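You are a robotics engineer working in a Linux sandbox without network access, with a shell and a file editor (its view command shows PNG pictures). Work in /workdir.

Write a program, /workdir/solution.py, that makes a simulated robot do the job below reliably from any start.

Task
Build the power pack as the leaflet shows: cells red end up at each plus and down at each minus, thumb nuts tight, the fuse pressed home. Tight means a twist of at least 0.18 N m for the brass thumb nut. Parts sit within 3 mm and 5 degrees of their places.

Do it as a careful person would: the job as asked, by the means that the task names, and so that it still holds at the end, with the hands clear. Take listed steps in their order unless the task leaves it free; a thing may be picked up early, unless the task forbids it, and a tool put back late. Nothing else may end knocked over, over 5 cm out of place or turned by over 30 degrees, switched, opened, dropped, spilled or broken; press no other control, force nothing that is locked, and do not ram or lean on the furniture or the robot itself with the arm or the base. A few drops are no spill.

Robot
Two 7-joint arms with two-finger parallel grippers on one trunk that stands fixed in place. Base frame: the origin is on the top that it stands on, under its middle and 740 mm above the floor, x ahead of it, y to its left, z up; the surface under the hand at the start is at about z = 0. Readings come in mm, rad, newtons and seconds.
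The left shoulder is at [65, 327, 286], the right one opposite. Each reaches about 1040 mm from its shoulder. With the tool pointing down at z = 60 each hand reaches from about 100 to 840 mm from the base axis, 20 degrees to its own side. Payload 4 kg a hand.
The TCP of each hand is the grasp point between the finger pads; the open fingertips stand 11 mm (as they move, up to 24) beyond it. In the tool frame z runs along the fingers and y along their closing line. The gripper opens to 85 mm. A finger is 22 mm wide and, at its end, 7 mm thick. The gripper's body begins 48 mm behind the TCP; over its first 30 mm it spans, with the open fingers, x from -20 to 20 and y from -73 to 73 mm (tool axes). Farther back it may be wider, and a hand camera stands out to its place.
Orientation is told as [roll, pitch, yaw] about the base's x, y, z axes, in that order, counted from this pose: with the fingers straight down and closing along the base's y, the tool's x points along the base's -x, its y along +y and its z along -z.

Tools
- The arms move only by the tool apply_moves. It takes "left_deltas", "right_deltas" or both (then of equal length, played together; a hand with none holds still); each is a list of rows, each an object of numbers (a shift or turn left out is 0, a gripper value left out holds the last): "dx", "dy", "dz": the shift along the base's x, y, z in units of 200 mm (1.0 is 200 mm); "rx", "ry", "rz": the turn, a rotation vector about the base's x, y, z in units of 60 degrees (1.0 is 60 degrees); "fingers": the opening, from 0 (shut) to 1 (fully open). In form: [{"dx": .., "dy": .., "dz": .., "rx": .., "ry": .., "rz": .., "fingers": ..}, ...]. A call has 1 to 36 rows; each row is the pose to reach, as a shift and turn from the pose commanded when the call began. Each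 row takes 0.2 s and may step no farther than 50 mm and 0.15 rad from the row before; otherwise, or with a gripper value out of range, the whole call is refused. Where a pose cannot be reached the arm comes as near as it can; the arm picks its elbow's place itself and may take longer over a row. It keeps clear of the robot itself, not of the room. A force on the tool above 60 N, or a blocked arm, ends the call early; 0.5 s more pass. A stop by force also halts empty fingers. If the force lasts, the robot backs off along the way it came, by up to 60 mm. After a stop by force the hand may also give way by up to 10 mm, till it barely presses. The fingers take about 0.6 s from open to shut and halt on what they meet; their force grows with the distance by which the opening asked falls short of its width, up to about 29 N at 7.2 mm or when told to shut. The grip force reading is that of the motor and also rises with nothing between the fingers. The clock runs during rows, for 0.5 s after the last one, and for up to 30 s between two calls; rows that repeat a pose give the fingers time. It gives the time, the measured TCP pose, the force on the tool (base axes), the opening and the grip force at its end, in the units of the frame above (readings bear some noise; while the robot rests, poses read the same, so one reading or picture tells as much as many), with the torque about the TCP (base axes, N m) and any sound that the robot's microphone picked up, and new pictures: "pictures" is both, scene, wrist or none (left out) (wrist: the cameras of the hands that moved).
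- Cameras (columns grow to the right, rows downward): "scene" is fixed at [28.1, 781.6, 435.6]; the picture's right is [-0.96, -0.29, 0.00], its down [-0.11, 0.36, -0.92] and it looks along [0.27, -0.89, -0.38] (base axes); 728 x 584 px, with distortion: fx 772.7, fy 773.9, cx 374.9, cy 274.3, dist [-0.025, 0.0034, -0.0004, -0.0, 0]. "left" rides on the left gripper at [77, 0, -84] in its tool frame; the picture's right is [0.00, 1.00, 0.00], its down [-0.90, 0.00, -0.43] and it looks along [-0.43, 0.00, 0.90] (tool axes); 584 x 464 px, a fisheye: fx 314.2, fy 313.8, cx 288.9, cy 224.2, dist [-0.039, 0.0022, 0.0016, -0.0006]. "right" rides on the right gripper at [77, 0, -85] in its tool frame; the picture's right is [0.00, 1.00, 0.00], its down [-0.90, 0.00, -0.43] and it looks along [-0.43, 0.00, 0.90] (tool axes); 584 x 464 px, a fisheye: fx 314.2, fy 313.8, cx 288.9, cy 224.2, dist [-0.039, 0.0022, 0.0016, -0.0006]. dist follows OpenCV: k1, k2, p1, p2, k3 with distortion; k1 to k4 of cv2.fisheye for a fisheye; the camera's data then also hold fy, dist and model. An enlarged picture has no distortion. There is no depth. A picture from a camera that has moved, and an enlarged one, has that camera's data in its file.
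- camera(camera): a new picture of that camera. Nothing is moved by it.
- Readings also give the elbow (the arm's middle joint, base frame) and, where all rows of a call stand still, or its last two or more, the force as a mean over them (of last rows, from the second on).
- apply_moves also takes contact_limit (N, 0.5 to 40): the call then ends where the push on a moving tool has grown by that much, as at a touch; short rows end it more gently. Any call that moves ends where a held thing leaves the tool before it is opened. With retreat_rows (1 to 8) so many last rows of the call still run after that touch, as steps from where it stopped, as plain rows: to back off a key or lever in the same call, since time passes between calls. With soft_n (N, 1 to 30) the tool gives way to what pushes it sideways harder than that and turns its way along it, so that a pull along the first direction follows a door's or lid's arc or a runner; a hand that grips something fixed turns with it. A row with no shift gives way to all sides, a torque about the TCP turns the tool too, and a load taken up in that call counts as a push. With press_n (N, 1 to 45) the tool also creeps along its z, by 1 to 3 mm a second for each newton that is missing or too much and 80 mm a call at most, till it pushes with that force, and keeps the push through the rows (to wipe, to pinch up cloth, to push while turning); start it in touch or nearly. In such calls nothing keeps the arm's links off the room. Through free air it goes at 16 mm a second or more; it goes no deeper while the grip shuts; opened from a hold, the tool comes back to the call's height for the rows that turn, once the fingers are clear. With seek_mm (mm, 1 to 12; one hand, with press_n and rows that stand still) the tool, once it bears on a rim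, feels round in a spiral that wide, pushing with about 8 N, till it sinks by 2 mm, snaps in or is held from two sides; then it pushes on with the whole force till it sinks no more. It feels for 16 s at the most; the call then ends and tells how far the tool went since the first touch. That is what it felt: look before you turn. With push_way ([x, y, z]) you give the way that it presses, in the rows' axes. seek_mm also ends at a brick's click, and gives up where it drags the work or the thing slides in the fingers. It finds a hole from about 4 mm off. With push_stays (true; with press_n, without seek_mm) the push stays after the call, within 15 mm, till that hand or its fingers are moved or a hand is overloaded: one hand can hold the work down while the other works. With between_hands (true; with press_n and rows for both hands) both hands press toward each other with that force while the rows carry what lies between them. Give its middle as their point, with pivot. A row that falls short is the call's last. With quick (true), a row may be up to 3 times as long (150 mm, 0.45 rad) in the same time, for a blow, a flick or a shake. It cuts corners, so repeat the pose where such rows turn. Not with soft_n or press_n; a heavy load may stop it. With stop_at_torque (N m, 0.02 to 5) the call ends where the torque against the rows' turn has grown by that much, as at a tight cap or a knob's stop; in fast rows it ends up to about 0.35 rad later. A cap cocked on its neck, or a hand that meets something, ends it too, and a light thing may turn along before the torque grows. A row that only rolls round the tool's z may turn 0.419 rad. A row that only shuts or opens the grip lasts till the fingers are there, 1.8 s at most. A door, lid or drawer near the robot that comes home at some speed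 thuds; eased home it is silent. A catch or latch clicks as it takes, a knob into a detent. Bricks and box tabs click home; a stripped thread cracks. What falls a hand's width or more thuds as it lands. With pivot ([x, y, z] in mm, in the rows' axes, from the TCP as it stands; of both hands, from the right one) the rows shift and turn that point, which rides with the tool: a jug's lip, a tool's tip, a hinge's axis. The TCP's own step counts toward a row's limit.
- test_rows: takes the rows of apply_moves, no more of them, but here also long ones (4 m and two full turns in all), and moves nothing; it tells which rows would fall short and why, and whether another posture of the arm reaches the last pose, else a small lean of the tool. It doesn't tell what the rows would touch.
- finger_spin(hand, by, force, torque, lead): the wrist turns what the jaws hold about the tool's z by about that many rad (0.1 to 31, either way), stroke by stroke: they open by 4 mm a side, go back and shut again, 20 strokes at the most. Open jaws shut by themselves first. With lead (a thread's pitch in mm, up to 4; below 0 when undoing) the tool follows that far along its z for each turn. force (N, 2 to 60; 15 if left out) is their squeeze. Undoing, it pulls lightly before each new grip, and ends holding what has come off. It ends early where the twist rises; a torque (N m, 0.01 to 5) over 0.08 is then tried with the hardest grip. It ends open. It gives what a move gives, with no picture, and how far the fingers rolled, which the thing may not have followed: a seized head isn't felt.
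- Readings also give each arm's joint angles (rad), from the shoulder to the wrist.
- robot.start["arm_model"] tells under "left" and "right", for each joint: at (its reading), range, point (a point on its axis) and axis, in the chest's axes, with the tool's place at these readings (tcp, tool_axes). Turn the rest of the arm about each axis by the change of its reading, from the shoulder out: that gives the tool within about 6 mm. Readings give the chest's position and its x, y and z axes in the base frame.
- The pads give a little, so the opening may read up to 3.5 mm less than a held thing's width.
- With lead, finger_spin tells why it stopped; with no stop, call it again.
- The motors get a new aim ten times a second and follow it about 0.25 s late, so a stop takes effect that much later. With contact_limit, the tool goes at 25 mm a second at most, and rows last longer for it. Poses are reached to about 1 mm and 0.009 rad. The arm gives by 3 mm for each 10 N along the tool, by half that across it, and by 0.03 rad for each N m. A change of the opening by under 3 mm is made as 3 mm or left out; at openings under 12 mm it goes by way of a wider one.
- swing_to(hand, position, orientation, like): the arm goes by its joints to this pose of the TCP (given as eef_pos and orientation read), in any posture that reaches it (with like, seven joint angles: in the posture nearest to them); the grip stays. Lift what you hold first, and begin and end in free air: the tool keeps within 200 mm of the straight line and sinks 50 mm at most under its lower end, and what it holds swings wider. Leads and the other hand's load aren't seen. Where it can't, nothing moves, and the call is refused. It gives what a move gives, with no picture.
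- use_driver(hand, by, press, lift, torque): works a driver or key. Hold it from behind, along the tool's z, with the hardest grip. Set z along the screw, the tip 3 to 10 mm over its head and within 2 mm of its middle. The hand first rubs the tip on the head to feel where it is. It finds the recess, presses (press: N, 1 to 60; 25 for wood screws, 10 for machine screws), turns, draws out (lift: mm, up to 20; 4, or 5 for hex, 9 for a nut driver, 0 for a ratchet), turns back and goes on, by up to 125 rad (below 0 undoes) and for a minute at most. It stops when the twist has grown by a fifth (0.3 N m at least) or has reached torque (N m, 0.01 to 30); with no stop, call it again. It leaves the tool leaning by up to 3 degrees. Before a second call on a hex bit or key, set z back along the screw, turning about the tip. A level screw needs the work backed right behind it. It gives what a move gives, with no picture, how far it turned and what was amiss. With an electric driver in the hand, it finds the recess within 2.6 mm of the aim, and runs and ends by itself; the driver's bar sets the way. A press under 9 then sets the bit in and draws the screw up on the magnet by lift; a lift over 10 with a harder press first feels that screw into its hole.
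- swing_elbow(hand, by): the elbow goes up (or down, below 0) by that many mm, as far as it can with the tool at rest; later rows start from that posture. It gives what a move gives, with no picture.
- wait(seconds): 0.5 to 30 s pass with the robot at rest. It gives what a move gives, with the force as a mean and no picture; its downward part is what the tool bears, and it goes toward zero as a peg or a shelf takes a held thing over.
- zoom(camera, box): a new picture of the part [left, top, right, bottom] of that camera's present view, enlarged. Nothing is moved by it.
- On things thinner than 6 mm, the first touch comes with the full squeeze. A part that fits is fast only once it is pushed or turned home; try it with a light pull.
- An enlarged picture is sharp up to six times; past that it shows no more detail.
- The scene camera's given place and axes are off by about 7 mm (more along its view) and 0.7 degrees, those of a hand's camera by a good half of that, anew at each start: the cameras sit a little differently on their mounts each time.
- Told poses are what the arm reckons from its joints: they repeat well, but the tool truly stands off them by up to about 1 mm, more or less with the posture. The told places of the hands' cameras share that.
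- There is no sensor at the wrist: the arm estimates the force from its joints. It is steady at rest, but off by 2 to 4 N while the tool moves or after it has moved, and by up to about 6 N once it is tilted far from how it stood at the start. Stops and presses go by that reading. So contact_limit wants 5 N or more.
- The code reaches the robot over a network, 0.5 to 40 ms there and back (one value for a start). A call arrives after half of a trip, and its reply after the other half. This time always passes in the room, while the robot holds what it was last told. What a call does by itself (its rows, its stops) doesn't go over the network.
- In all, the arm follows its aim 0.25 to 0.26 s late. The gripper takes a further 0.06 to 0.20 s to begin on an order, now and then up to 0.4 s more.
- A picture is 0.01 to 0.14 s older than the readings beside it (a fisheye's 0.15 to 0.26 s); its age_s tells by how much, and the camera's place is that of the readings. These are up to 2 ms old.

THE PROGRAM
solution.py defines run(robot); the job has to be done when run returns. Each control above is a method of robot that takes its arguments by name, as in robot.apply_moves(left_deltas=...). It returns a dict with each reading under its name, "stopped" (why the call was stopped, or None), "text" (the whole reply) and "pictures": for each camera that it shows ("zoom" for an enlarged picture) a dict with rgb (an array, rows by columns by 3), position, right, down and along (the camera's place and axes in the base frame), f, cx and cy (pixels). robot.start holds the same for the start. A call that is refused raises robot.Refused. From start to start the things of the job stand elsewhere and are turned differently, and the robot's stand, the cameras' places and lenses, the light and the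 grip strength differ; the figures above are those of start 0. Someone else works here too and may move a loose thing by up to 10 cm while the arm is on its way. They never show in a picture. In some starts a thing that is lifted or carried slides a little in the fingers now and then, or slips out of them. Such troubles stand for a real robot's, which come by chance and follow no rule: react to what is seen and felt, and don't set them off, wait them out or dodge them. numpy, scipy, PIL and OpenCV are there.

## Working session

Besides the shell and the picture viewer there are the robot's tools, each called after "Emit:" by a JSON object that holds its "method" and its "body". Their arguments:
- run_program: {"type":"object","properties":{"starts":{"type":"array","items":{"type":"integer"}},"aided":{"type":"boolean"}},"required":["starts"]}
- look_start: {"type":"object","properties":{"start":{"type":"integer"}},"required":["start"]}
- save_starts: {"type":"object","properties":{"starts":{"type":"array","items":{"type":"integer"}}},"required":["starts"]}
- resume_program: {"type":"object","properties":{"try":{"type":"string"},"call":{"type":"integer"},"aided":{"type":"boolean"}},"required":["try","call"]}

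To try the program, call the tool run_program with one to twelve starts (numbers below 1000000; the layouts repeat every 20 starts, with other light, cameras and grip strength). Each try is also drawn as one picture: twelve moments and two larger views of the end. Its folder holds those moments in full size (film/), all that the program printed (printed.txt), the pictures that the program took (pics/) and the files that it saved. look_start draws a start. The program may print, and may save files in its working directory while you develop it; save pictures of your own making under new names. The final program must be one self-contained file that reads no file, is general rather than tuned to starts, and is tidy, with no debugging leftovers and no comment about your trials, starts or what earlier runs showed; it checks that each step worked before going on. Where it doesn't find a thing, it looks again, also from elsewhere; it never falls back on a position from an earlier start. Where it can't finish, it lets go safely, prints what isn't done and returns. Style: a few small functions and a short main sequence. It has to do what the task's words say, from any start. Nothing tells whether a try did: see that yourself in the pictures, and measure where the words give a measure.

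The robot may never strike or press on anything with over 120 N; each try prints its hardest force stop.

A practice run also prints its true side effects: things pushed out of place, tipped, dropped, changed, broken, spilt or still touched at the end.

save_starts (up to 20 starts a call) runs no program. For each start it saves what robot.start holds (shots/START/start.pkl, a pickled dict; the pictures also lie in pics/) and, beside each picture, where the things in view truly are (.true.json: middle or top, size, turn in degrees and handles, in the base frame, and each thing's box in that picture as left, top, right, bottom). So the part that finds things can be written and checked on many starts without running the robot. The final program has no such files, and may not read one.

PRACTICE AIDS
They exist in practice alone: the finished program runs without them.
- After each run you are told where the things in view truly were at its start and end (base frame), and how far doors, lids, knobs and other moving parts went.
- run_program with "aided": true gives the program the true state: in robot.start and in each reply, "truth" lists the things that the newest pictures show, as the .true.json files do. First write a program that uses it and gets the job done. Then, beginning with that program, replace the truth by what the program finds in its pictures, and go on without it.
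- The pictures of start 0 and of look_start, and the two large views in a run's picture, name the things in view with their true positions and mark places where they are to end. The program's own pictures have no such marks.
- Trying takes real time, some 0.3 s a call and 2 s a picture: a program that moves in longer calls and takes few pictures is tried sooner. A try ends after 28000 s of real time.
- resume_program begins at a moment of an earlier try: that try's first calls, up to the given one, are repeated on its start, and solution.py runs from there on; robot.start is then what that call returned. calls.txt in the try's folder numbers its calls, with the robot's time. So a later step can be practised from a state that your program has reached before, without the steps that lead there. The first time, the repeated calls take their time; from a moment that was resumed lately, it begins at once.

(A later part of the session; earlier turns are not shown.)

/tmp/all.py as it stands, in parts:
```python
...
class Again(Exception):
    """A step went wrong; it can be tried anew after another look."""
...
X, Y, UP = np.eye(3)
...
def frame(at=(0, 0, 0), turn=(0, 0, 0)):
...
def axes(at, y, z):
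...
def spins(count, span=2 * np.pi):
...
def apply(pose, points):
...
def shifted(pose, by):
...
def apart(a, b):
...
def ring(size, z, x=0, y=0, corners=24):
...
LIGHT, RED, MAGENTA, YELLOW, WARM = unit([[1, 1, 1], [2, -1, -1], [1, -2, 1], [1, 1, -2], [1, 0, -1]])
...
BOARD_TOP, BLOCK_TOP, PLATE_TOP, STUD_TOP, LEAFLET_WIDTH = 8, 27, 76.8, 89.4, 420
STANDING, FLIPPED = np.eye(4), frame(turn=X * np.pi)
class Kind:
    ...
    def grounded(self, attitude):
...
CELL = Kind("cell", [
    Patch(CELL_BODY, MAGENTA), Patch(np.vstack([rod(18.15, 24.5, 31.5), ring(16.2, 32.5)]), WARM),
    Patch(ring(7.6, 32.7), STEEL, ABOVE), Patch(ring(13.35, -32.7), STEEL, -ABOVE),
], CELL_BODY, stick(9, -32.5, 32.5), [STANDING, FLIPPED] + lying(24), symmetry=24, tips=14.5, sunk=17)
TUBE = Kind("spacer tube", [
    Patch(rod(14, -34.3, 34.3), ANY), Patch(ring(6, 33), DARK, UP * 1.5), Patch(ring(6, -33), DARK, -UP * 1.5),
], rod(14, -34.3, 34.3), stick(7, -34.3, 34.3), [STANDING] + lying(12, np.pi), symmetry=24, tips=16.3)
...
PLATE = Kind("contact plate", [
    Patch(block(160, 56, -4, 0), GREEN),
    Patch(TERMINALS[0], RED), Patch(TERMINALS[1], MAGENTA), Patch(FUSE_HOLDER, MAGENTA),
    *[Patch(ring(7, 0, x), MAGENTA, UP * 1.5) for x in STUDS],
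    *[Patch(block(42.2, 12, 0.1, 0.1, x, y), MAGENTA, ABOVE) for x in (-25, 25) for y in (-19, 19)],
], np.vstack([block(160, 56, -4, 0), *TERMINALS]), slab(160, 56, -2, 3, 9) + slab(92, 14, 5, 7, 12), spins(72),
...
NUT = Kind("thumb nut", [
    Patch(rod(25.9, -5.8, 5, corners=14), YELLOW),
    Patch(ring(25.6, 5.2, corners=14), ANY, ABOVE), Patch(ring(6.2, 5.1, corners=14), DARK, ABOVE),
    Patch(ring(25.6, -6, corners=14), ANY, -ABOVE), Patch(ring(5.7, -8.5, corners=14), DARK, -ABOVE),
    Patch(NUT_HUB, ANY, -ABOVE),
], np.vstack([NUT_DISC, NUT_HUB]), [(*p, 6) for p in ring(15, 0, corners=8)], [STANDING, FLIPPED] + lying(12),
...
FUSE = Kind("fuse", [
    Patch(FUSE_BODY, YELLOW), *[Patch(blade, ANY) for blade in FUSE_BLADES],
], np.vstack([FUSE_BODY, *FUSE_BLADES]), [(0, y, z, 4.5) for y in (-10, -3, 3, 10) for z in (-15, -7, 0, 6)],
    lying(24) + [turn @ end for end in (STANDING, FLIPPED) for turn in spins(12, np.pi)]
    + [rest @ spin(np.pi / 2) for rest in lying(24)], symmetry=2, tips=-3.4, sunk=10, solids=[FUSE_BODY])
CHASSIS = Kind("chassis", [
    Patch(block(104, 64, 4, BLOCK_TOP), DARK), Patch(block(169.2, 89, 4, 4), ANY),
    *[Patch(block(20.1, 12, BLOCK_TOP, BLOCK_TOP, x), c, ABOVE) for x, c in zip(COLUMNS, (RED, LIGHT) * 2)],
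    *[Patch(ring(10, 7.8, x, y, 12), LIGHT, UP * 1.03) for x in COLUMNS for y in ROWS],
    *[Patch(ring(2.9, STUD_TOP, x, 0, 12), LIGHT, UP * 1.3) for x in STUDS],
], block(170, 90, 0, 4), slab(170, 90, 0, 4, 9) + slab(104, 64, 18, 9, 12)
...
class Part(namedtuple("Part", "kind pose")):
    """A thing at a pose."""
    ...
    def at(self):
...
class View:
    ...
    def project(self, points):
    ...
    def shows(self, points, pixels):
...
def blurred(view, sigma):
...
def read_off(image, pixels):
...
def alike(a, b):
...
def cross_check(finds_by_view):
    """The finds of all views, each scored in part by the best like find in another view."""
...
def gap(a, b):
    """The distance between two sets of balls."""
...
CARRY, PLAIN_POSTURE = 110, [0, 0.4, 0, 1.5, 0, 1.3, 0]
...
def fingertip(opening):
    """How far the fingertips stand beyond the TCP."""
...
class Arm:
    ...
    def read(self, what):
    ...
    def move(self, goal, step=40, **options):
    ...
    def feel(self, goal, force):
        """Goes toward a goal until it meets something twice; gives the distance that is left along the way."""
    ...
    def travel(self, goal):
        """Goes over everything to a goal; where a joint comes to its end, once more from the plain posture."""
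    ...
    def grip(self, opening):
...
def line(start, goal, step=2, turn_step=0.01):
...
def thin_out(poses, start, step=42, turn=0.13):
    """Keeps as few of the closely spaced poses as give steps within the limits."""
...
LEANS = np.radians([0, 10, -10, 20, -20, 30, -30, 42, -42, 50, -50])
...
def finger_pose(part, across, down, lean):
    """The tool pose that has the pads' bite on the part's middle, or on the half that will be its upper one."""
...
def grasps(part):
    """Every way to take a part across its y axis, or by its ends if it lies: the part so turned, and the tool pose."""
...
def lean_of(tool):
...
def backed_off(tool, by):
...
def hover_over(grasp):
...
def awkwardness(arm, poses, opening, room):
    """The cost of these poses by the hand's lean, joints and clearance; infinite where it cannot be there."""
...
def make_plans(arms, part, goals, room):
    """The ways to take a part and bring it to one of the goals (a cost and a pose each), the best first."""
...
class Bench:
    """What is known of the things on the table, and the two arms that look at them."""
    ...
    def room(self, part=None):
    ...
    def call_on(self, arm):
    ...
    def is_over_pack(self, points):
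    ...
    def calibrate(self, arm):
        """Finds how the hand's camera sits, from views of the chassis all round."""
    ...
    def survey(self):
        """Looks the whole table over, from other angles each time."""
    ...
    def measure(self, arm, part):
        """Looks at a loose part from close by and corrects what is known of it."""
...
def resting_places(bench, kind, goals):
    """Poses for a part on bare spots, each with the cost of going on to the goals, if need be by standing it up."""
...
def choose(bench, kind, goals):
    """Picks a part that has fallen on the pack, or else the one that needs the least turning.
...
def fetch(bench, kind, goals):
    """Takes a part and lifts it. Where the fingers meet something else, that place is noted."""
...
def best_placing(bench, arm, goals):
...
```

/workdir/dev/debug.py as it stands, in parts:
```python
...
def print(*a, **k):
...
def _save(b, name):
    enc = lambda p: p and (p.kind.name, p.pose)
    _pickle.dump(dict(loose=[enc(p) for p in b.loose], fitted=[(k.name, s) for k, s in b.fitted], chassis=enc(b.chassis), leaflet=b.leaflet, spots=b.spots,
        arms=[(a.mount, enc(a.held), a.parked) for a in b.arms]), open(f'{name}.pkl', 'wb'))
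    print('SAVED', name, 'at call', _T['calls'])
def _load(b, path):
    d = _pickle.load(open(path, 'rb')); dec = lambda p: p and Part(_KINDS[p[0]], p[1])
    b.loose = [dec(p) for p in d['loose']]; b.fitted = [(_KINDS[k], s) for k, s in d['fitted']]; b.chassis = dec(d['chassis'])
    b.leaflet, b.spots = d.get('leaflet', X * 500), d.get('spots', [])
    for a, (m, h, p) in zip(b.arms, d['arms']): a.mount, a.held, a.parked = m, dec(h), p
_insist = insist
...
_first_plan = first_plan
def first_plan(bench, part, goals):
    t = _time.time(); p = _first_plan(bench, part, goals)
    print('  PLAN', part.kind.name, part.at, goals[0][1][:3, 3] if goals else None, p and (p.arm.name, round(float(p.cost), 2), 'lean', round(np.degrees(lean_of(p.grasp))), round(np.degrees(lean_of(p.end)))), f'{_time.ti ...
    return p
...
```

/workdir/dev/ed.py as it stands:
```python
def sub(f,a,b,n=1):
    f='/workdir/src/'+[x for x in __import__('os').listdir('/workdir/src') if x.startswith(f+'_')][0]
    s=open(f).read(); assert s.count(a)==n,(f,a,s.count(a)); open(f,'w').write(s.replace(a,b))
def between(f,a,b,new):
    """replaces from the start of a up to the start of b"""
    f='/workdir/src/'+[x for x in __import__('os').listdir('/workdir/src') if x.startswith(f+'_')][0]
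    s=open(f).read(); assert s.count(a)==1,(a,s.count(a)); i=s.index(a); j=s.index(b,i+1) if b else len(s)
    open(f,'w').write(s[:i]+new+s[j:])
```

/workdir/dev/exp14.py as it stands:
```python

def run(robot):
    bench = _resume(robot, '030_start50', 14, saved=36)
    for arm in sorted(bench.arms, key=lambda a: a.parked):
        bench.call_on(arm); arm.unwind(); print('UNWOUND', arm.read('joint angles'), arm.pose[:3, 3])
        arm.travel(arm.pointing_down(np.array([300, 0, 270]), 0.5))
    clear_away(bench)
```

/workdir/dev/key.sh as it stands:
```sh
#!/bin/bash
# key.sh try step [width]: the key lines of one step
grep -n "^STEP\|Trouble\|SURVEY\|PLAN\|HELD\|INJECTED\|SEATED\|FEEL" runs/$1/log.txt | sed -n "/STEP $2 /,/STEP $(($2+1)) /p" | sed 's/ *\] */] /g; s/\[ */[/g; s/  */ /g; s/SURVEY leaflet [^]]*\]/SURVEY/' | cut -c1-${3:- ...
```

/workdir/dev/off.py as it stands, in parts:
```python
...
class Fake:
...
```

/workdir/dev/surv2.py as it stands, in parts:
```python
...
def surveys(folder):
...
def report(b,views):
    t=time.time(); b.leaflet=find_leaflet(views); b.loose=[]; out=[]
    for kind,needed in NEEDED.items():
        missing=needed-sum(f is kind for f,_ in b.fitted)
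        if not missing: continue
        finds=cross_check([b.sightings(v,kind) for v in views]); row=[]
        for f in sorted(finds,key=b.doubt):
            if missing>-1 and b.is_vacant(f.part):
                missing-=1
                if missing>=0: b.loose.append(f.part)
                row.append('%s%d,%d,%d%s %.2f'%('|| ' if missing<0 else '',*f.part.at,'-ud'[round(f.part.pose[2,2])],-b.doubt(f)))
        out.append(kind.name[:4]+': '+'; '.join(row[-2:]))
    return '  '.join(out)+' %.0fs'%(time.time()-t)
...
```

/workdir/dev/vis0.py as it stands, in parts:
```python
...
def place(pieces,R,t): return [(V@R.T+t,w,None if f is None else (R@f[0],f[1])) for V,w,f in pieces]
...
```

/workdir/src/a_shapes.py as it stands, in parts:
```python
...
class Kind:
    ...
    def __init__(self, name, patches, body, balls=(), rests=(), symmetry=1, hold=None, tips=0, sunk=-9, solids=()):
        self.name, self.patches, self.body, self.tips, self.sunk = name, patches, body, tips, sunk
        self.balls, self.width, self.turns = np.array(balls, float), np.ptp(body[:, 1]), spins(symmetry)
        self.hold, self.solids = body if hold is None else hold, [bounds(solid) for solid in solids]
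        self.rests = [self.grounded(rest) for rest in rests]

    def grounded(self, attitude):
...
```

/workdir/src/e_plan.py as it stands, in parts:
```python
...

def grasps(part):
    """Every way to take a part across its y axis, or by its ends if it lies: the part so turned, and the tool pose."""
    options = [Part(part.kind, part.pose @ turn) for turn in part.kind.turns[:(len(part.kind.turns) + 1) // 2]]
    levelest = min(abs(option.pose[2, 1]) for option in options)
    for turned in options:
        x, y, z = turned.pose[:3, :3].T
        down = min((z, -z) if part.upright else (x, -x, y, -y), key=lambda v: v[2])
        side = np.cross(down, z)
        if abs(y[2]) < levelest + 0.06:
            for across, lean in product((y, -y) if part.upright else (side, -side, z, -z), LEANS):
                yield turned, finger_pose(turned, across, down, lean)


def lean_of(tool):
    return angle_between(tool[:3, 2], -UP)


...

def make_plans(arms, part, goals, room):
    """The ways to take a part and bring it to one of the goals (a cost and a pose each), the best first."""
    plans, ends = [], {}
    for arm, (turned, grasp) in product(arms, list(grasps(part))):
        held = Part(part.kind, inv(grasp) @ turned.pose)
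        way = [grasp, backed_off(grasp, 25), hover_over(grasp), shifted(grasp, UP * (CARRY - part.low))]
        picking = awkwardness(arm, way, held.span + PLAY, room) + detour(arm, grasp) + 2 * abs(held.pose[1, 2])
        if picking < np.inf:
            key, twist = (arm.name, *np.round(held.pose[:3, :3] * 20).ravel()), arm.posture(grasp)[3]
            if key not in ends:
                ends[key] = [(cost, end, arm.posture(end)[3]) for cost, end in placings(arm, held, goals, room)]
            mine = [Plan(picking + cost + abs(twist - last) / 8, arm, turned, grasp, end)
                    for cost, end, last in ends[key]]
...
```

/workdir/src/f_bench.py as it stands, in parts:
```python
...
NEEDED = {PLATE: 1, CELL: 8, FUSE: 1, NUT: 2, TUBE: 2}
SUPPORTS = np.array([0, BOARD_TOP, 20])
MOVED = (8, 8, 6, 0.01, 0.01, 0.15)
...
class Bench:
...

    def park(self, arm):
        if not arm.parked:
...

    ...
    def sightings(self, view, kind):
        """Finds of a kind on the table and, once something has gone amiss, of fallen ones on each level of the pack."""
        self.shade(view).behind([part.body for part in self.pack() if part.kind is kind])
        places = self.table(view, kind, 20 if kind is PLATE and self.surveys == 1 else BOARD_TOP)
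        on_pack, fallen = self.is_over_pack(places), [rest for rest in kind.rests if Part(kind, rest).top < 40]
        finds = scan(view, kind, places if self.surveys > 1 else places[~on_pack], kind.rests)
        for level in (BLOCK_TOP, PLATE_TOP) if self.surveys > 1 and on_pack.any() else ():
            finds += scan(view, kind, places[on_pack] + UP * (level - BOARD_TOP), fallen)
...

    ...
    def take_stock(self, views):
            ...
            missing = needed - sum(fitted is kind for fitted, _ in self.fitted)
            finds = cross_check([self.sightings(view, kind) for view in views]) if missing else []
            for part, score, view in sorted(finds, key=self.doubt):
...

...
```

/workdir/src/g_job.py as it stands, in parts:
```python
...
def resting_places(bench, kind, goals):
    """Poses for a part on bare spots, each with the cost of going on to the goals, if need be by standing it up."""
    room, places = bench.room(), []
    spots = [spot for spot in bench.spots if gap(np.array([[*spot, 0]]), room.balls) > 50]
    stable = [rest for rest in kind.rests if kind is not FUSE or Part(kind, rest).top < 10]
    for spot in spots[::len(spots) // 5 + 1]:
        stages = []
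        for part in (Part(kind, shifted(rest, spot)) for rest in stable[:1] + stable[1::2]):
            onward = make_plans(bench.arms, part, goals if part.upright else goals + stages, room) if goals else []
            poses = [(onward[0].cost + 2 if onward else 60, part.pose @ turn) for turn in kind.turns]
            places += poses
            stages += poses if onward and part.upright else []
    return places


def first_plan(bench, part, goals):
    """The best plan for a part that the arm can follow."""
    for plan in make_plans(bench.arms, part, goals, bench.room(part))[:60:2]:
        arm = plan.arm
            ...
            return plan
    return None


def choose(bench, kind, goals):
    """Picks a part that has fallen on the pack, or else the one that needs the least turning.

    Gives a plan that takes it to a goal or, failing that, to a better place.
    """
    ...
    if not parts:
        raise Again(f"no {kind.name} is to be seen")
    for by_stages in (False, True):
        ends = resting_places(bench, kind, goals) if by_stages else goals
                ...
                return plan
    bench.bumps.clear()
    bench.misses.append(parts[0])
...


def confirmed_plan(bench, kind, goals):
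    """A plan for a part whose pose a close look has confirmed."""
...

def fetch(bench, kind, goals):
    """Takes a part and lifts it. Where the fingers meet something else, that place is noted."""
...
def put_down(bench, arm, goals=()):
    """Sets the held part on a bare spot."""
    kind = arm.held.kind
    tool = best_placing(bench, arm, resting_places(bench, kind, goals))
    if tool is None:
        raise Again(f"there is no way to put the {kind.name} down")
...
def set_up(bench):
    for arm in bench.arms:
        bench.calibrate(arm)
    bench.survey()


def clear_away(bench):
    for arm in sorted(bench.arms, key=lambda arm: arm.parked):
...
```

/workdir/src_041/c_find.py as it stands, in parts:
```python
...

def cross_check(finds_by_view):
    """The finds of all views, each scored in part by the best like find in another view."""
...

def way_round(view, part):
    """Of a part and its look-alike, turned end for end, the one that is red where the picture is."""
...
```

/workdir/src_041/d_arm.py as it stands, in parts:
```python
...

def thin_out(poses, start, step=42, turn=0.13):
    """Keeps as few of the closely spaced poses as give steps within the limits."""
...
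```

View /workdir/dev/v.png

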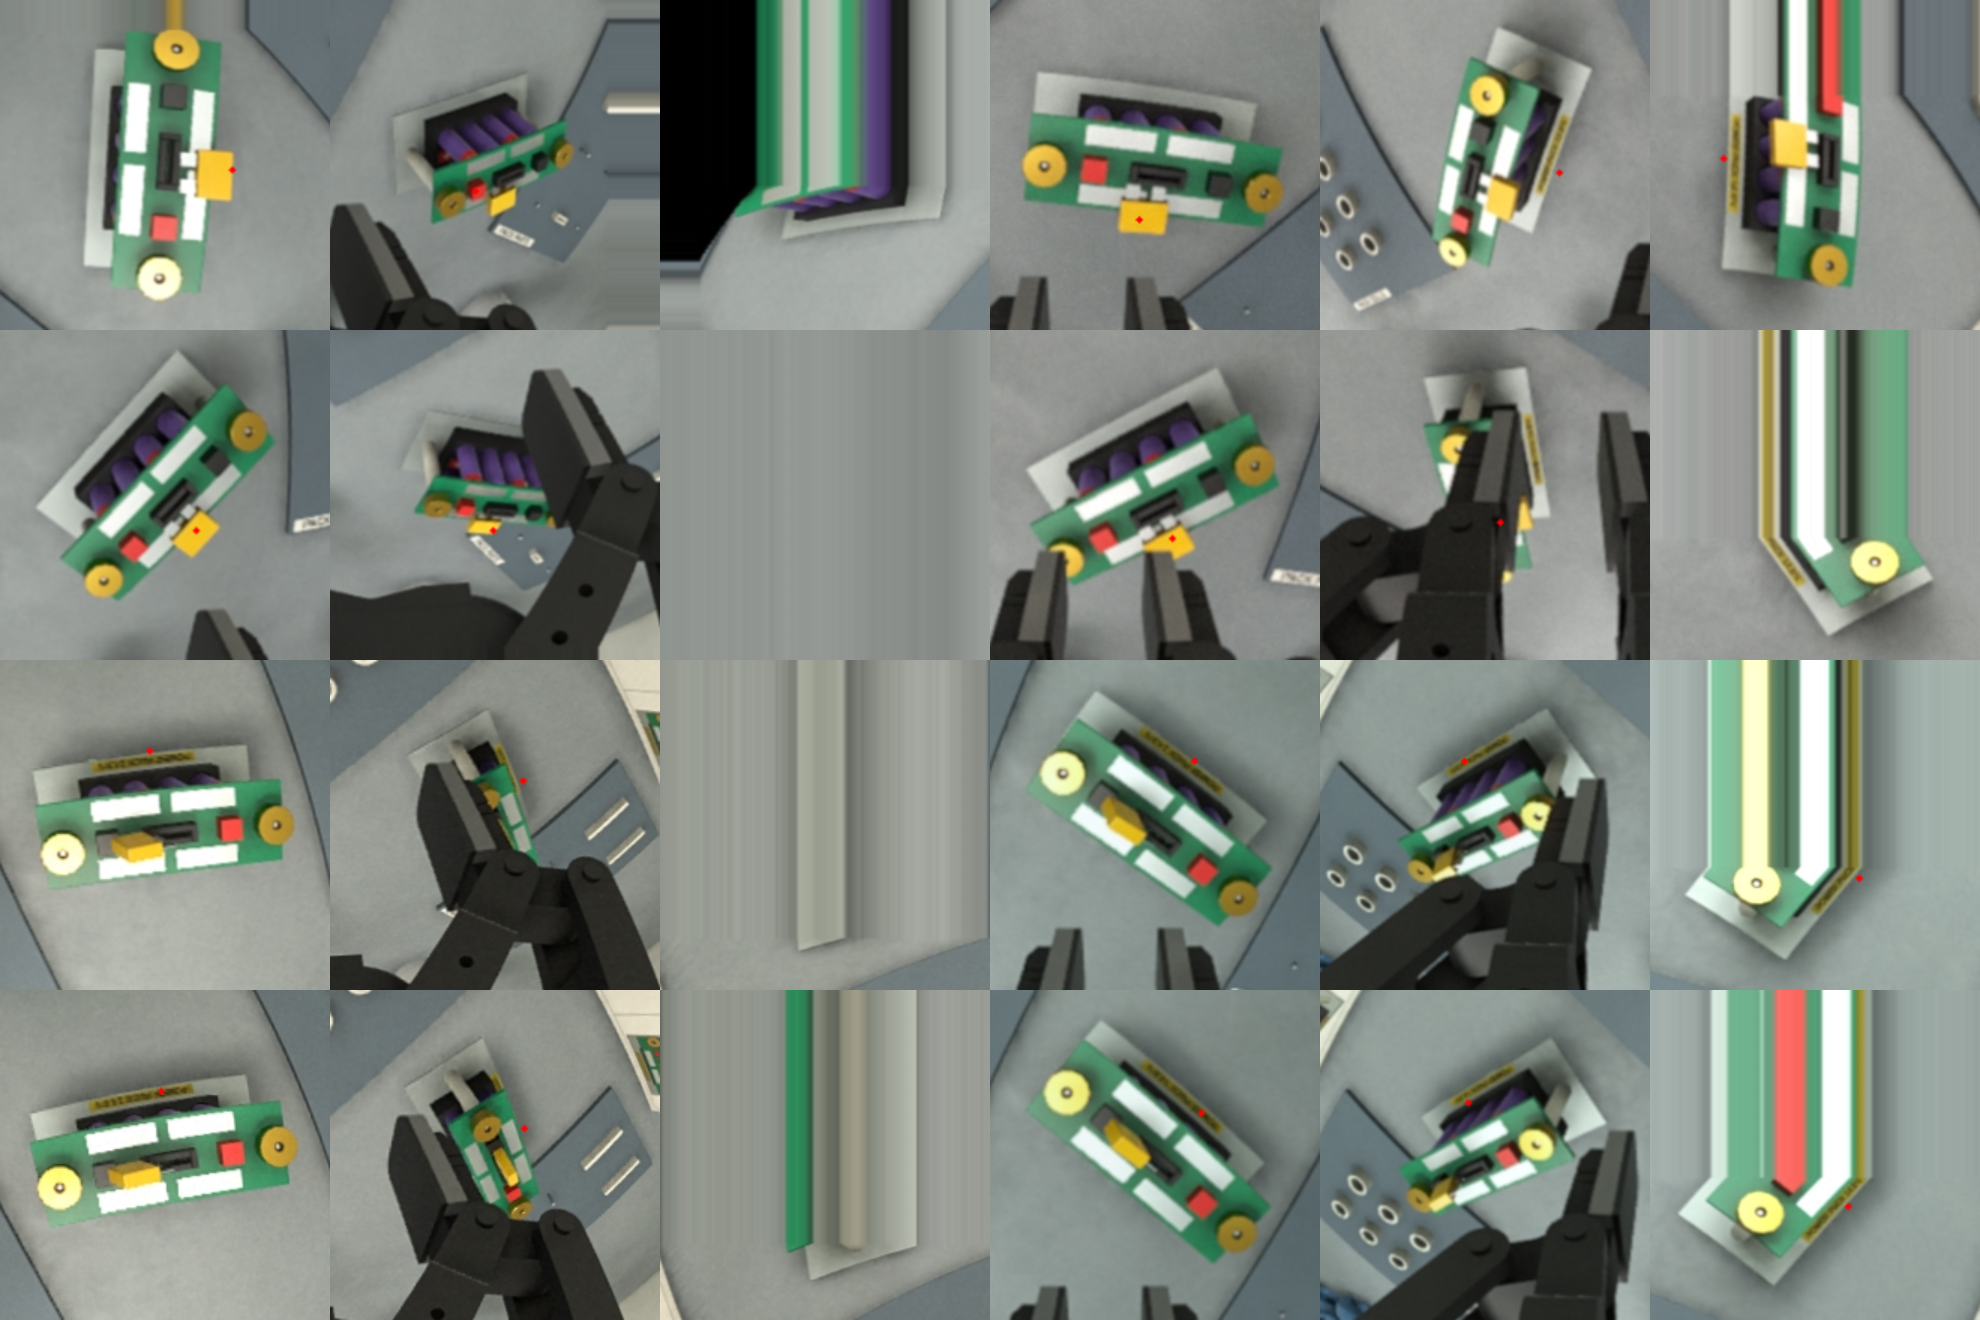

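```bash
cd /workdir; cat > /tmp/e3.py <<'E'
import sys; sys.path.insert(0,'/workdir/dev')
from ed import *
between('c','def cross_check(','def way_round','''def cross_check(views, finds_by_view):
    """The finds of all views, each scored in part by the best like find in another view.

    A yellow part also has to look yellow from every side, which tells it from a label or a part on another level.
    """
    def support(find):
        return max((f.score for f in finds if f.source is not find.source and alike(find.part, f.part)), default=0)

    finds, dull = [find for finds in finds_by_view for find in sorted(finds, key=lambda f: -f.score)[:120]], 0
    for view in views if finds and finds[0].part.kind.patches[0].colour is YELLOW else ():
        middles, yellow = np.array([find.part.at for find in finds]), blurred(view, 3) @ YELLOW
        pixels = view.project(middles)
        dull += view.shows(middles, pixels) & (read_off(yellow, pixels) < np.median(yellow) + 0.15)
    return [find._replace(score=0.6 * find.score + 0.4 * support(find) - 0.15 * count)
            for find, count in zip(finds, dull + np.zeros(len(finds)))]


''')
sub('f','cross_check([self.sightings','cross_check(views, [self.sightings')
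E
python3 /tmp/e3.py; sed -i 's/cross_check(\[b.sight/cross_check(views,[b.sight/' dev/surv2.py; (timeout 550 python3 dev/surv2.py runs/042_start121 2>&1 | cut -c1-250 | sed -n '1p;/ 14 /p' | head -8 > /tmp/a.txt &  timeout 550 python3 dev/surv2.py runs/042_start125 2>&1 | cut -c1-250 | sed -n '1p;/ 14 /p' | head -8; wait; cat /tmp/a.txt)
```

```text
art125 1 cont: 430,-296,24u 0.47; || 550,-208,24u 0.12  cell: 302,167,40d 0.66; || 475,155,40d 0.55  fuse: 230,-265,12- 0.76; || 202,-360,22- 0.53  thum: 242,-230,17u 0.83; || 560,-232,17u 0.42  spac: 332,-247,42u 0.86; || 340,-360,42u 0.67 67s
art125 14 fuse: 360,-82,22- 0.43; || 312,-115,81- 0.34 17s
art125 14 fuse: 365,-67,27u 0.53; || 372,-45,22- 0.41 19s
art125 14 fuse: 312,-105,81- 0.36; || 345,20,81- 0.24 18s
art125 14 fuse: 345,30,81- 0.38; || 310,-115,81- 0.35 22s
art125 14 fuse: 375,-57,27u 0.58; || 365,-72,22- 0.32 20s
art125 14 fuse: 370,-57,27u 0.52; || 362,-65,37d 0.43 21s
art125 14 fuse: 350,17,81- 0.40; || 345,-15,87d 0.36 20s
art121 1 cont: 430,-316,24u 0.52; || 414,-320,24u 0.29  cell: 302,247,40d 0.64; || 442,162,40u 0.45  fuse: 202,-315,12- 0.77; || 200,-392,22- 0.53  thum: 197,-395,17u 0.86; || 435,-282,13d 0.32  spac: 332,-365,42u 0.85; || 410,-317,15- 0.68 57s
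art121 14 fuse: 247,-77,81- 0.69; || 235,-90,27u 0.68 16s
art121 14 fuse: 250,-80,81- 0.55; || 260,-110,22- 0.40 19s
art121 14 fuse: 250,-77,81- 0.64; || 317,-117,81- 0.39 18s
art121 14 fuse: 247,-77,81- 0.70; || 235,-92,27u 0.51 18s
```

```bash
cd /workdir; cat > dev/t126.py <<'E'
import sys; A=sys.argv[1:]; sys.argv=sys.argv[:1]
exec(open('/workdir/dev/surv2.py').read())
def yel(views,at):
    out=[]
    for v in views:
        px=v.project(at)
        if v.shows(at,px): y=blurred(v,3)@YELLOW; out.append(round(float(read_off(y,px)-np.median(y)),2))
    return out
for f in sorted(glob.glob('runs/04[12]_*'))[::2]+['runs/042_start125']:
    for b,views,s,l in surveys(f):
        st=pickle.load(open(f+'/step01.pkl','rb'))
        P={k:p for k,p in st['loose']}
        lab=[yel(views,apply(b.chassis.pose,(0,y,4))) for y in (-38,38)]
        print(f[-6:],'fuse',yel(views,P['fuse'][:3,3]),'nut',yel(views,P['thumb nut'][:3,3]),'label',max(lab,key=lambda l:max(l+[0]))); break
E
python3 dev/t126.py
```

```text
art103 fuse [1.06, 1.14, 1.23, 1.04] nut [0.74, 0.74, 0.78, 0.72] label [0.39, 0.04, 0.46, 0.39]
art108 fuse [1.14, 0.52, 1.34, 1.13] nut [0.76, 0.19, 0.6, 0.72] label [0.46, 0.3, 0.46]
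art110 fuse [0.98, 0.5, 1.14, 1.07, 0.68] nut [0.75, 0.14, 0.66, 0.76, 0.58] label [0.37, 0.28, 0.36, 0.33]
art112 fuse [1.06, 0.17, 0.7, 1.12] nut [0.77, 0.16, 0.26, 0.74] label [0.28, 0.39, 0.41]
art114 fuse [0.97, 0.86, 1.16, 1.01, 0.69] nut [0.78, 0.31, 0.77, 0.77, 0.57] label [0.12, 0.32, 0.42, 0.15]
art116 fuse [1.0, 1.34, 1.11] nut [0.66, 0.74, 0.69] label [0.07, 0.04, 0.37]
art120 fuse [0.96, 0.62, 1.37, 0.94] nut [0.8, 0.24, 0.43, 0.75, 0.66] label [0.12, 0.11, 0.43]
art122 fuse [0.97, 0.62, 1.28, 0.95] nut [0.74, 0.76, 0.63] label [0.43, 0.04, 0.34, 0.33]
art124 fuse [0.36, 1.03, 0.47] nut [0.38, 0.77, 0.37, 0.3] label [0.39, 0.02, 0.31, 0.32]
art126 fuse [0.82, 0.62, 1.03, 0.9, 0.54] nut [0.73, 0.54, 0.75, 0.75, 0.54] label [0.02, 0.31, 0.04, 0.03]
art128 fuse [0.85, 0.68, 0.86, 0.81] nut [0.78, 0.03, 0.31, 0.76] label [0.46, 0.31, 0.45]
art130 fuse [0.98, 0.46, 1.15, 0.92] nut [0.77, 0.21, 0.66, 0.76, 0.57] label [0.38, 0.27, 0.36]
art125 fuse [1.13, 0.41, 1.24, 1.13] nut [0.79, 0.15, 0.79, 0.74] label [0.37, 0.31, 0.45, 0.45, 0.31]
```

```bash
cd /workdir; cat > /tmp/e4.py <<'E'
import sys; sys.path.insert(0,'/workdir/dev')
from ed import *
between('c','def cross_check(','def way_round','''def yellowness(views, points):
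    """How yellow some points look, on average over the views that show them."""
    total, count = 0, 0
    for view in views:
        pixels, image = view.project(points), blurred(view, 3) @ YELLOW
        shown = view.shows(points, pixels)
        total, count = total + shown * (read_off(image, pixels) - np.median(image)), count + shown
    return total / np.maximum(count, 1)


def cross_check(views, finds_by_view):
    """The finds of all views, each scored in part by the best like find in another view.

    A yellow part also has to look yellow from every side, which tells it from a label or a part on another level.
    """
    def support(find):
        return max((f.score for f in finds if f.source is not find.source and alike(find.part, f.part)), default=0)

    finds = [find for finds in finds_by_view for find in sorted(finds, key=lambda f: -f.score)[:120]]
    scores = np.array([0.6 * find.score + 0.4 * support(find) for find in finds])
    if finds and finds[0].part.kind.patches[0].colour is YELLOW:
        scores += 0.5 * (yellowness(views, np.array([find.part.at for find in finds])) - 0.6)
    return [find._replace(score=score) for find, score in zip(finds, scores)]


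''')
E
python3 /tmp/e4.py; (timeout 550 python3 dev/surv2.py runs/042_start121 2>&1 | cut -c1-250 | sed -n '1p;/ 14 /p' | head -8 > /tmp/a.txt &  timeout 550 python3 dev/surv2.py runs/042_start125 2>&1 | cut -c1-250 | sed -n '1p;/ 14 /p' | head -8; wait; cat /tmp/a.txt)
```

```text
art125 1 cont: 430,-296,24u 0.47; || 550,-208,24u 0.12  cell: 302,167,40d 0.66; || 475,155,40d 0.55  fuse: 230,-265,12- 0.94; || 240,-252,27u 0.62  thum: 242,-230,17u 0.85; || 560,-232,17u 0.41  spac: 332,-247,42u 0.86; || 340,-360,42u 0.67 53s
art125 14 fuse: 375,-57,27u 0.29; || 360,-82,22- 0.29 17s
art125 14 fuse: 365,-70,27u 0.38; || 315,-117,81- 0.31 18s
art125 14 fuse: 312,-105,81- 0.40; || 345,20,81- 0.21 16s
art125 14 fuse: 347,17,81- 0.44; || 310,-115,81- 0.36 18s
art125 14 fuse: 375,-57,27u 0.42; || 310,-117,81- 0.32 16s
art125 14 fuse: 370,-57,27u 0.39; || 315,-115,81- 0.34 20s
art125 14 fuse: 350,17,81- 0.45; || 317,-110,81- 0.38 19s
art121 1 cont: 430,-316,24u 0.52; || 414,-320,24u 0.29  cell: 302,247,40d 0.64; || 442,162,40u 0.45  fuse: 202,-315,12- 1.04; || 200,-392,22- 0.60  thum: 245,-212,17u 0.92; || 435,-282,13d 0.33  spac: 332,-365,42u 0.85; || 410,-317,15- 0.68 45s
art121 14 fuse: 247,-77,81- 0.85; || 235,-90,27u 0.65 14s
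art121 14 fuse: 250,-80,81- 0.69; || 217,-100,27u 0.52 14s
art121 14 fuse: 247,-77,81- 0.83; || 212,-102,27u 0.49 14s
art121 14 fuse: 247,-77,81- 0.83; || 235,-92,27u 0.61 14s
```

```bash
cd /workdir; cat > /tmp/e5.py <<'E'
import sys; sys.path.insert(0,'/workdir/dev')
from ed import *
sub('a','''        self.rests = [self.grounded(rest) for rest in rests]
''','''        self.colour, self.rests = patches[0].colour, [self.grounded(rest) for rest in rests]
''')
sub('c','finds[0].part.kind.patches[0].colour is YELLOW','finds[0].part.kind.colour is YELLOW')
sub('f','if part.kind is kind])\n        places','if part.kind.colour is kind.colour])\n        places')
sub('f','for level in (BLOCK_TOP, PLATE_TOP) if','for level in (BLOCK_TOP, PLATE_TOP, PLATE_TOP + 10) if')
E
python3 /tmp/e5.py; (timeout 550 python3 dev/surv2.py runs/042_start121 2>&1 | cut -c1-250 | sed -n '/ 14 /p' | head -8 > /tmp/a.txt &  timeout 550 python3 dev/surv2.py runs/042_start125 2>&1 | cut -c1-250 | sed -n '/ 14 /p' | head -8; wait; cat /tmp/a.txt)
```

```text
art125 14 fuse: 337,-20,106u 0.70; || 322,-100,101- 0.35 22s
art125 14 fuse: 337,-20,106u 0.77; || 365,-70,27u 0.38 22s
art125 14 fuse: 337,-22,101- 0.76; || 312,-125,101- 0.19 19s
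art125 14 fuse: 337,-15,106u 0.79; || 345,7,96u 0.43 26s
art125 14 fuse: 337,-17,106u 0.67; || 340,-22,106u 0.53 22s
art125 14 fuse: 335,-20,106u 0.90; || 370,-57,27u 0.39 23s
art121 14 fuse: 247,-77,81- 0.85; || 252,-77,91- 0.80 20s
art121 14 fuse: 250,-80,81- 0.69; || 265,-70,106u 0.65 21s
art121 14 fuse: 247,-77,81- 0.83; || 252,-75,91- 0.77 21s
art121 14 fuse: 247,-77,81- 0.83; || 252,-77,91- 0.76 22s
```

```bash
cd /workdir; cat > /tmp/e6.py <<'E'
import sys; sys.path.insert(0,'/workdir/dev')
from ed import *
sub('f','SUPPORTS = np.array([0, BOARD_TOP, 20])','SUPPORTS = np.array([0, BOARD_TOP, 20, PLATE_TOP])')
between('d','def thin_out(',None,'''def thin_out(poses, start):
    """Keeps as few of the closely spaced poses as give steps that a row can take, and fills in any leap."""
    kept = [start]
    for before, pose in zip([start] + poses, poses):
        if apart(kept[-1], pose) > 42 or np.sum(kept[-1][:3, :3] * pose[:3, :3]) < 1 + 2 * np.cos(0.13):
            kept += line(kept[-1], before, 43, 0.135)
    return kept[1:] + line(kept[-1], poses[-1], 43, 0.135)
''')
between('e','def grasps(part):','def lean_of','''def grasps(part, along):
    """Every way to take a part: the part so turned as its symmetry allows, and the tool pose.

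    A standing part is taken across its y axis. A lying one is taken by its ends, or by its sides at the share
    `along` of its length from the middle.
    """
    options = [Part(part.kind, part.pose @ turn) for turn in part.kind.turns[:(len(part.kind.turns) + 1) // 2]]
    levelest = min(abs(option.pose[2, 1]) for option in options)
    for turned in (option for option in options if abs(option.pose[2, 1]) < levelest + 0.06):
        x, y, z = turned.pose[:3, :3].T
        down = min((z, -z) if part.upright else (x, -x, y, -y), key=lambda v: v[2])
        sides = ([y] if part.upright else [z]) * (not along) + [np.cross(down, z)] * (not part.upright)
        for side, way, lean in product(sides, (1, -1), LEANS):
            yield turned, shifted(finger_pose(turned, side * way, down, lean), z * along * np.ptp(part.kind.hold[:, 2]))


''')
sub('e','def make_plans(arms, part, goals, room):','def make_plans(arms, part, goals, room, along=0):')
sub('e','list(grasps(part))','list(grasps(part, along))')
sub('g','def first_plan(bench, part, goals):','def first_plan(bench, part, goals, along):')
sub('g','make_plans(bench.arms, part, goals, bench.room(part))[:60:2]','make_plans(bench.arms, part, goals, bench.room(part), along)[:60:2]')
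between('g','    for by_stages in (False, True):','    bench.bumps.clear()','''    stages = []
    for along, by_stages in product((0, 1 / 3, -1 / 3, 1 / 6, -1 / 6), (False, True)):
        if by_stages and not stages:
            stages = resting_places(bench, kind, goals)
        for part in parts:
            plan = first_plan(bench, part, stages if by_stages else goals, along)
            if plan:
                return plan
''')
sub('g','''    room, places = bench.room(), []
    spots = [spot for spot in bench.spots if gap(np.array([[*spot, 0]]), room.balls) > 50]
''','''    room, spots, places = bench.room(), bench.bare_spots(), []
''')
sub('f','''    def park(self, arm):''','''    def bare_spots(self):
        balls = self.room().balls
        return [spot for spot in self.spots if gap(np.array([[*spot, 0]]), balls) > 50]

    def park(self, arm):''')
sub('g','''    """Sets the held part on a bare spot."""
    kind = arm.held.kind
    tool = best_placing(bench, arm, resting_places(bench, kind, goals))
''','''    """Sets the held part on a bare spot, so that it rests there or, failing that, just as it is held."""
    kind, pose = arm.held.kind, arm.aim @ arm.held.pose
    as_held = [(100, shifted(kind.grounded(shifted(pose, -pose[:3, 3])), spot)) for spot in bench.bare_spots()]
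    tool = best_placing(bench, arm, resting_places(bench, kind, goals) + as_held)
''')
sub('g','''        bench.calibrate(arm)
    bench.survey()
''','''        bench.calibrate(arm)
    bench.survey()
    holders = [part.at[:2] for part in bench.loose if part.kind is CELL and part.upright]
    bench.bumps += [(*point, 4) for x, y in holders for point in ring(20, BOARD_TOP + 12, x, y, 8)]
''')
E
python3 /tmp/e6.py; python3 - <<'E'
s=open('/workdir/dev/debug.py').read()
s=s.replace("def first_plan(bench, part, goals):\n    t = _time.time(); p = _first_plan(bench, part, goals)\n","def first_plan(bench, part, goals, along):\n    t = _time.time(); p = _first_plan(bench, part, goals, along)\n    if along and not p: return p\n")
s=s.replace("f'{_time.time() - t:.1f}s')","f'{_time.time() - t:.1f}s', f'along {along:.2f}' * bool(along))")
s=s.replace("spots=b.spots,\n","spots=b.spots, bumps=b.bumps,\n")
s=s.replace("    for a, (m, h, p) in zip(b.arms","    b.bumps = d.get('bumps', [])\n    for a, (m, h, p) in zip(b.arms")
open('/workdir/dev/debug.py','w').write(s)
E
grep -n "at\[" runs/042_start128/log.txt | sed -n '$p' | cut -c1-150; dev/key.sh 042_start128 8 140 | head -24; dev/key.sh 042_start123 13 140 | head -30
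```

```text
2367:  fit1592 cell s=0.22 at[394.84 264.73  42.46] d[1.34 0.73 1.96] turn[-0.2 -6.4 -0. ] z[ 0.11 -0.   -0.99]
1566:STEP 8 install cell real 2875
1568: PLAN cell [395. 255. 17.15] [398.8 -53.29 39.73] None 0.1s
1569: PLAN cell [395. 255. 17.15] [200. -40. 36.5] ('right', 21.02, 'lean', 10, 5) 8.9s
1620: PLAN cell [393.41 254.93 17.15] [398.8 -53.29 39.73] None 0.1s
1621: PLAN cell [393.41 254.93 17.15] [200. -40. 36.5] ('right', 20.28, 'lean', 10, 5) 11.1s
1627: FEEL left 11.0
1629:Trouble: the fingers did not close on the cell.
1642:SURVEY spots 29 [('cont', 438, -264, 1), ('cell', 395, 255, 0), ('fuse', 207, -260, 0), ('thum', 237, -317, 1), ('thum', 230, -155, 1),
1643: PLAN cell [395. 255. 17.15] [397.83 -51.32 40.81] None 0.1s
1644: PLAN cell [395. 255. 17.15] [200. -80. 36.5] None 0.1s
1645:Trouble: no cell is within reach.
1658:SURVEY spots 30 [('cont', 434, -268, 1), ('cell', 385, 242, -1), ('fuse', 210, -260, 0), ('thum', 235, -315, 1), ('thum', 230, -155, 1)
1659: PLAN cell [385. 242.5 40.5] [398.24 -51.76 40.29] ('right', 1.21, 'lean', 0, 0) 7.1s
1710: PLAN cell [393.98 254.71 17.16] [398.24 -51.76 40.29] None 0.2s
1713: PLAN cell [393.98 254.71 17.16] [200. -80. 36.5] ('left', 17.54, 'lean', 42, 48) 14.7s
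1719: FEEL left 8.6
1721:Trouble: the fingers did not close on the cell.
1734:SURVEY spots 29 [('cont', 434, -268, 1), ('cell', 422, -222, 1), ('fuse', 207, -262, 0), ('thum', 235, -315, 1), ('thum', 227, -155, 1)
1735: PLAN cell [422.5 -222.5 40.5] [397.69 -51.79 39.98] None 1.3s
1736: PLAN cell [422.5 -222.5 40.5] [200. -80. 36.5] ('right', 33.7, 'lean', 50, 40) 13.9s
1763:Trouble: the cell is not where it was.
1776:SURVEY spots 29 [('cont', 438, -264, 1), ('cell', 387, 235, -1), ('fuse', 210, -260, 0), ('thum', 230, -155, 1), ('thum', 237, -317, 1)
1777: PLAN cell [387.5 235. 40.5] [397.88 -51.22 40.58] ('left', 1.58, 'lean', 0, 0) 7.2s
1828: PLAN cell [393.56 254.9 17.15] [397.88 -51.22 40.58] None 0.1s
1281:STEP 13 fit_nut real 1882
1296: PLAN thumb nut [485. -47.5 17.7] [326.84 -58.39 91.95] ('left', 6.45, 'lean', 10, 10) 12.8s
1344: PLAN thumb nut [484.61 -46.6 3.91] [326.84 -58.39 91.95] None 0.2s
1345: PLAN thumb nut [484.61 -46.6 3.91] [200. -100. 13.7] None 0.3s
1346:Trouble: no thumb nut is within reach.
1359:SURVEY spots 41 [('fuse', 232, -300, 1), ('thum', 485, -47, 1)] 
1360: PLAN thumb nut [485. -47.5 17.7] [327.15 -58.07 92.5] ('right', 1.72, 'lean', 10, 10) 3.3s
1408: PLAN thumb nut [486.13 -47.25 7.07] [327.15 -58.07 92.5] None 0.1s
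1409: PLAN thumb nut [486.13 -47.25 7.07] [200. -100. 13.7] None 0.1s
1410:Trouble: no thumb nut is within reach.
1423:SURVEY spots 42 [('fuse', 230, -302, 0), ('thum', 472, -52, 1)] 
1424: PLAN thumb nut [472.5 -52.5 17.7] [327.75 -58.08 91.72] ('left', 1.25, 'lean', 0, 1) 4.2s
1475: PLAN thumb nut [484.7 -46.15 4.79] [327.75 -58.08 91.72] None 0.2s
1476: PLAN thumb nut [484.7 -46.15 4.79] [200. -80. 13.7] None 0.1s
1477:Trouble: no thumb nut is within reach.
1490:SURVEY spots 43 [('fuse', 230, -305, 0), ('thum', 402, 307, -1)] 
1491: PLAN thumb nut [402.5 307.5 13.2] [327.47 -57.91 92.15] None 1.3s
1492: PLAN thumb nut [402.5 307.5 13.2] [200. -80. 13.7] ('right', 33.97, 'lean', 42, 48) 9.8s
1605: PLAN thumb nut [394.23 304.07 24.] [327.47 -57.91 92.15] ('right', 1.21, 'lean', 10, 10) 2.4s
1610: FEEL left -1.2
1639: HELD thumb nut s=0.10 d [0. -0.49 0.01] turn [-0. -0. 0.] 
1640:Trouble: the thumb nut is not in the fingers as it was.
1652:SURVEY spots 41 [('fuse', 230, -305, 0), ('thum', 485, -45, 0)] 
1653: PLAN thumb nut [485. -45. 21.] [328.01 -57.83 91.6] None 0.2s
1658: PLAN thumb nut [485. -45. 21.] [200. -80. 13.7] None 8.3s
1659:Trouble: no thumb nut is within reach.
1672:SURVEY spots 45 [('fuse', 230, -305, 0), ('thum', 482, -55, 0)] 
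1673: PLAN thumb nut [482.5 -55. 21.] [328.06 -57.86 91.99] None 0.2s
1674: PLAN thumb nut [482.5 -55. 21.] [200. -100. 13.7] ('left', 22.23, 'lean', 20, 20) 6.4s
1715: PLAN thumb nut [485.7 -48.16 5.2] [328.06 -57.86 91.99] None 0.4s
```

```bash
cd /workdir; grep "at\[393.41 254.93" runs/042_start128/log.txt | head -1 | cut -c1-140; cat > dev/t128.py <<'E'
exec(open('/workdir/dev/off.py').read())
K={k.name:k for k in (CELL,TUBE,PLATE,NUT,FUSE,CHASSIS)}
def bench(n,step):
    D=f'/workdir/runs/042_start{n}/'; st=pickle.load(open(D+'step%02d.pkl'%step,'rb')); first=pickle.load(open(D+'step01.pkl','rb'))
    b=Bench(Fake(n%20)); b.chassis=Part(CHASSIS,st['chassis'][1]); b.fitted=[(K[k],s) for k,s in st['fitted']]
    b.leaflet,b.spots=st['leaflet'],st['spots']; b.loose=[Part(K[k],q) for k,q in st['loose'] if k!='cell']
    b.bumps=[(*p,4) for k,q in first['loose'] if k=='cell' and abs(q[2,2])>.9 for p in ring(20,BOARD_TOP+12,*q[:2,3],8)]
    return b
def first_plan(bench,part,goals,along):
    P=make_plans(bench.arms,part,goals,bench.room(part),along); globals()['A']=along
    return P[0] if P else None
for n,at,z in ((124,(75.4,226.9,9.17),(.07,1,0)),(128,(393.41,254.93,17.15),eval(sys.argv[1]))):
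    b=bench(n,8); goals=[(0,b.chassis.pose@frame((37.5,18,40.3))@FLIPPED@t) for t in CELL.turns]
    b.loose.append(Part(CELL,frame(at,UP*np.arctan2(z[1],z[0]))@frame(turn=Y*np.pi/2))); t=time.time()
    try: p=choose(b,CELL,goals); print(n,A,p.arm.name,round(p.cost,1),np.degrees(lean_of(p.grasp)),p.grasp[:3,3],p.grasp[:3,1],p.end[:3,3],time.time()-t)
    except Again as e: print(n,e,time.time()-t)
E
z=$(grep "at\[393.41 254.93" runs/042_start128/log.txt | head -1 | sed 's/.* z\[ *//; s/ *\]//; s/  */,/g'); python3 dev/t128.py "($z)"
```

```text
  fit1096 cell s=0.76 at[393.41 254.93  17.15] d[-0.02 -0.08 -0.  ] turn[ 0. -0.  0.] z[0.37 0.93 0.  ]
124 no cell is within reach 22.67671823501587
128 0 left 36.1 41.99999999999999 [399.9  271.25  34.34] [-0.93  0.37 -0.  ] [212.42 -27.58  30.34] 19.33748435974121
```

```bash
cd /workdir; cat > /tmp/e7.py <<'E'
import sys; sys.path.insert(0,'/workdir/dev')
from ed import *
between('g','def confirmed_plan(','def fetch(','''def shove(bench, part):
    """Slides a part that cannot be grasped toward the middle of the table with the shut fingertips."""
    with_it, without_it, options = bench.room(), bench.room(part), []
    for arm, way, turn, lean in product(bench.arms, ring(2, 0, corners=12), spins(4), LEANS[:7]):
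        behind = part.at + way * (np.min((part.body - part.at) @ way) - 18)
        tips = axes([*behind[:2], part.low + 3 + 11 * abs(lean)], way, -UP) @ turn @ frame(turn=Y * lean)
        start = backed_off(tips, fingertip(0))
        cost = awkwardness(arm, [start, shifted(start, UP * CARRY)], 0, with_it) + norm(behind + way * 60 - X * 300) / 5
        if cost < np.inf and gap(part.balls + [*way * 40, 0], without_it.balls) > 0:
            options.append((cost + awkwardness(arm, [shifted(start, way * 50)], 0, without_it), arm, start, way))
    cost, arm, start, way = min(options, key=lambda option: option[0])
    if cost < np.inf and not bench.is_over_pack(part.at):
        bench.call_on(arm)
        arm.grip(0)
        arm.travel(shifted(start, UP * 60))
        arm.feel(start, 7)
        arm.move(shifted(arm.aim, UP * 2 + way * 50), 8, contact_limit=7)


def confirmed_plan(bench, kind, goals):
    """A plan for a part whose pose a close look has confirmed."""
    plan, seen = choose(bench, kind, goals), []
    while plan and not any(apart(plan.part.pose, part.pose) < 0.01 for part in seen):
        plan.arm.travel(hover_over(plan.grasp))
        seen.append(bench.measure(plan.arm, plan.part))
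        plan = choose(bench, kind, goals)
    if plan:
        return plan
    bench.bumps.clear()
    if seen:
        shove(bench, seen[-1])
    else:
        bench.misses += [part for part in bench.loose if part.kind is kind]
    raise Again(f"no {kind.name} is within reach")


''')
sub('g','''    bench.bumps.clear()
    bench.misses.append(parts[0])
    raise Again(f"no {kind.name} is within reach")


def shove''','''    return None


def shove''')
sub('g','Gives a plan that takes it to a goal or, failing that, to a better place.','Gives a plan that takes it to a goal or, failing that, to a better place, if there is any.')
E
python3 /tmp/e7.py; cat > /tmp/t.py <<'E'
s=open('/workdir/dev/t128.py').read().split('for n,at,z in')[0]; exec(s)
class Stop(Exception): pass
for n,step,part in ((124,8,Part(CELL,frame((75.4,226.9,9.17),UP*1.5)@frame(turn=Y*np.pi/2))),(123,13,Part(NUT,frame((485,-47,5.2))@FLIPPED))):
    b=bench(n,step); b.loose=[p for p in b.loose if p.kind is not part.kind]+[part]; b.call_on=lambda a: print(a.name)
    for a in b.arms: a.grip=lambda *x:0; a.travel=lambda p: print('start',p[:3,3],p[:3,2],p[:3,1]); a.feel=lambda *x:0; a.move=lambda g,*x,a=a,**k: print('by',(g-a.aim)[:3,3])
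    t=time.time(); shove(b,part); print(time.time()-t)
E
python3 /tmp/t.py
```

```text
right
start [ 36.7 239.9  89.1] [ 0.17  0.3  -0.94] [-0.87  0.5   0.  ]
by [ 43.3 -25.    2. ]
0.38024425506591797
left
start [489.11 -77.67  88.22] [-0.17  0.   -0.98] [0. 1. 0.]
by [ 0. 50.  2.]
0.4033088684082031
```

```bash
cd /workdir; for s in 121:1540 125:1779 129:1716; do n=${s%:*}; l=${s#*:}; t=$(sed -n "$((l-1))p" runs/042_start$n/log.txt | awk '{print $2}'); echo $n $t $(grep " $t s" runs/042_start$n/calls.txt); done; for s in 124:775 128:1567; do n=${s%:*}; l=${s#*:}; sed -n "$((l-12)),$((l))p" runs/042_start$n/log.txt | grep "#\|SAVED" | tail -2 | cut -c1-100; t=$(sed -n "1,${l}p" runs/042_start$n/log.txt | grep "  #" | tail -1 | awk '{print $2}');  echo $n $t $(grep -A4 " $t s" runs/042_start$n/calls.txt); done; tail -5 dev/exp14.py
```

```text
121 1497.2 690 1497.2 s apply_moves
125 1950.2 879 1950.2 s apply_moves
129 2122.2 924 2122.2 s apply_moves
  #316 552.7 l apply n5  p[192.  -15.3 139.4] o[  0.1  -9.8 167.8] F[-0.2  0.  -0.9] M[ 0.17 -0.05  
SAVED step08 at call 320
124 552.7 316 552.7 s apply_moves 317 553.8 s wait 318 553.8 s zoom 319 554.9 s wait 320 555.0 s zoom
  #565 1318.4 r apply n7  p[377.9 -76.3 146. ] o[  0.  -48.1 141.5] F[ 0.2 -0.2 -1.7] M[0.03 0.14 0.
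SAVED step08 at call 569
128 1318.4 564 1318.4 s apply_moves 565 1319.4 s wait 566 1319.5 s zoom 567 1320.6 s wait 568 1320.6 s zoom
    bench = _resume(robot, '030_start50', 14, saved=36)
    for arm in sorted(bench.arms, key=lambda a: a.parked):
        bench.call_on(arm); arm.unwind(); print('UNWOUND', arm.read('joint angles'), arm.pose[:3, 3])
        arm.travel(arm.pointing_down(np.array([300, 0, 270]), 0.5))
    clear_away(bench)
```

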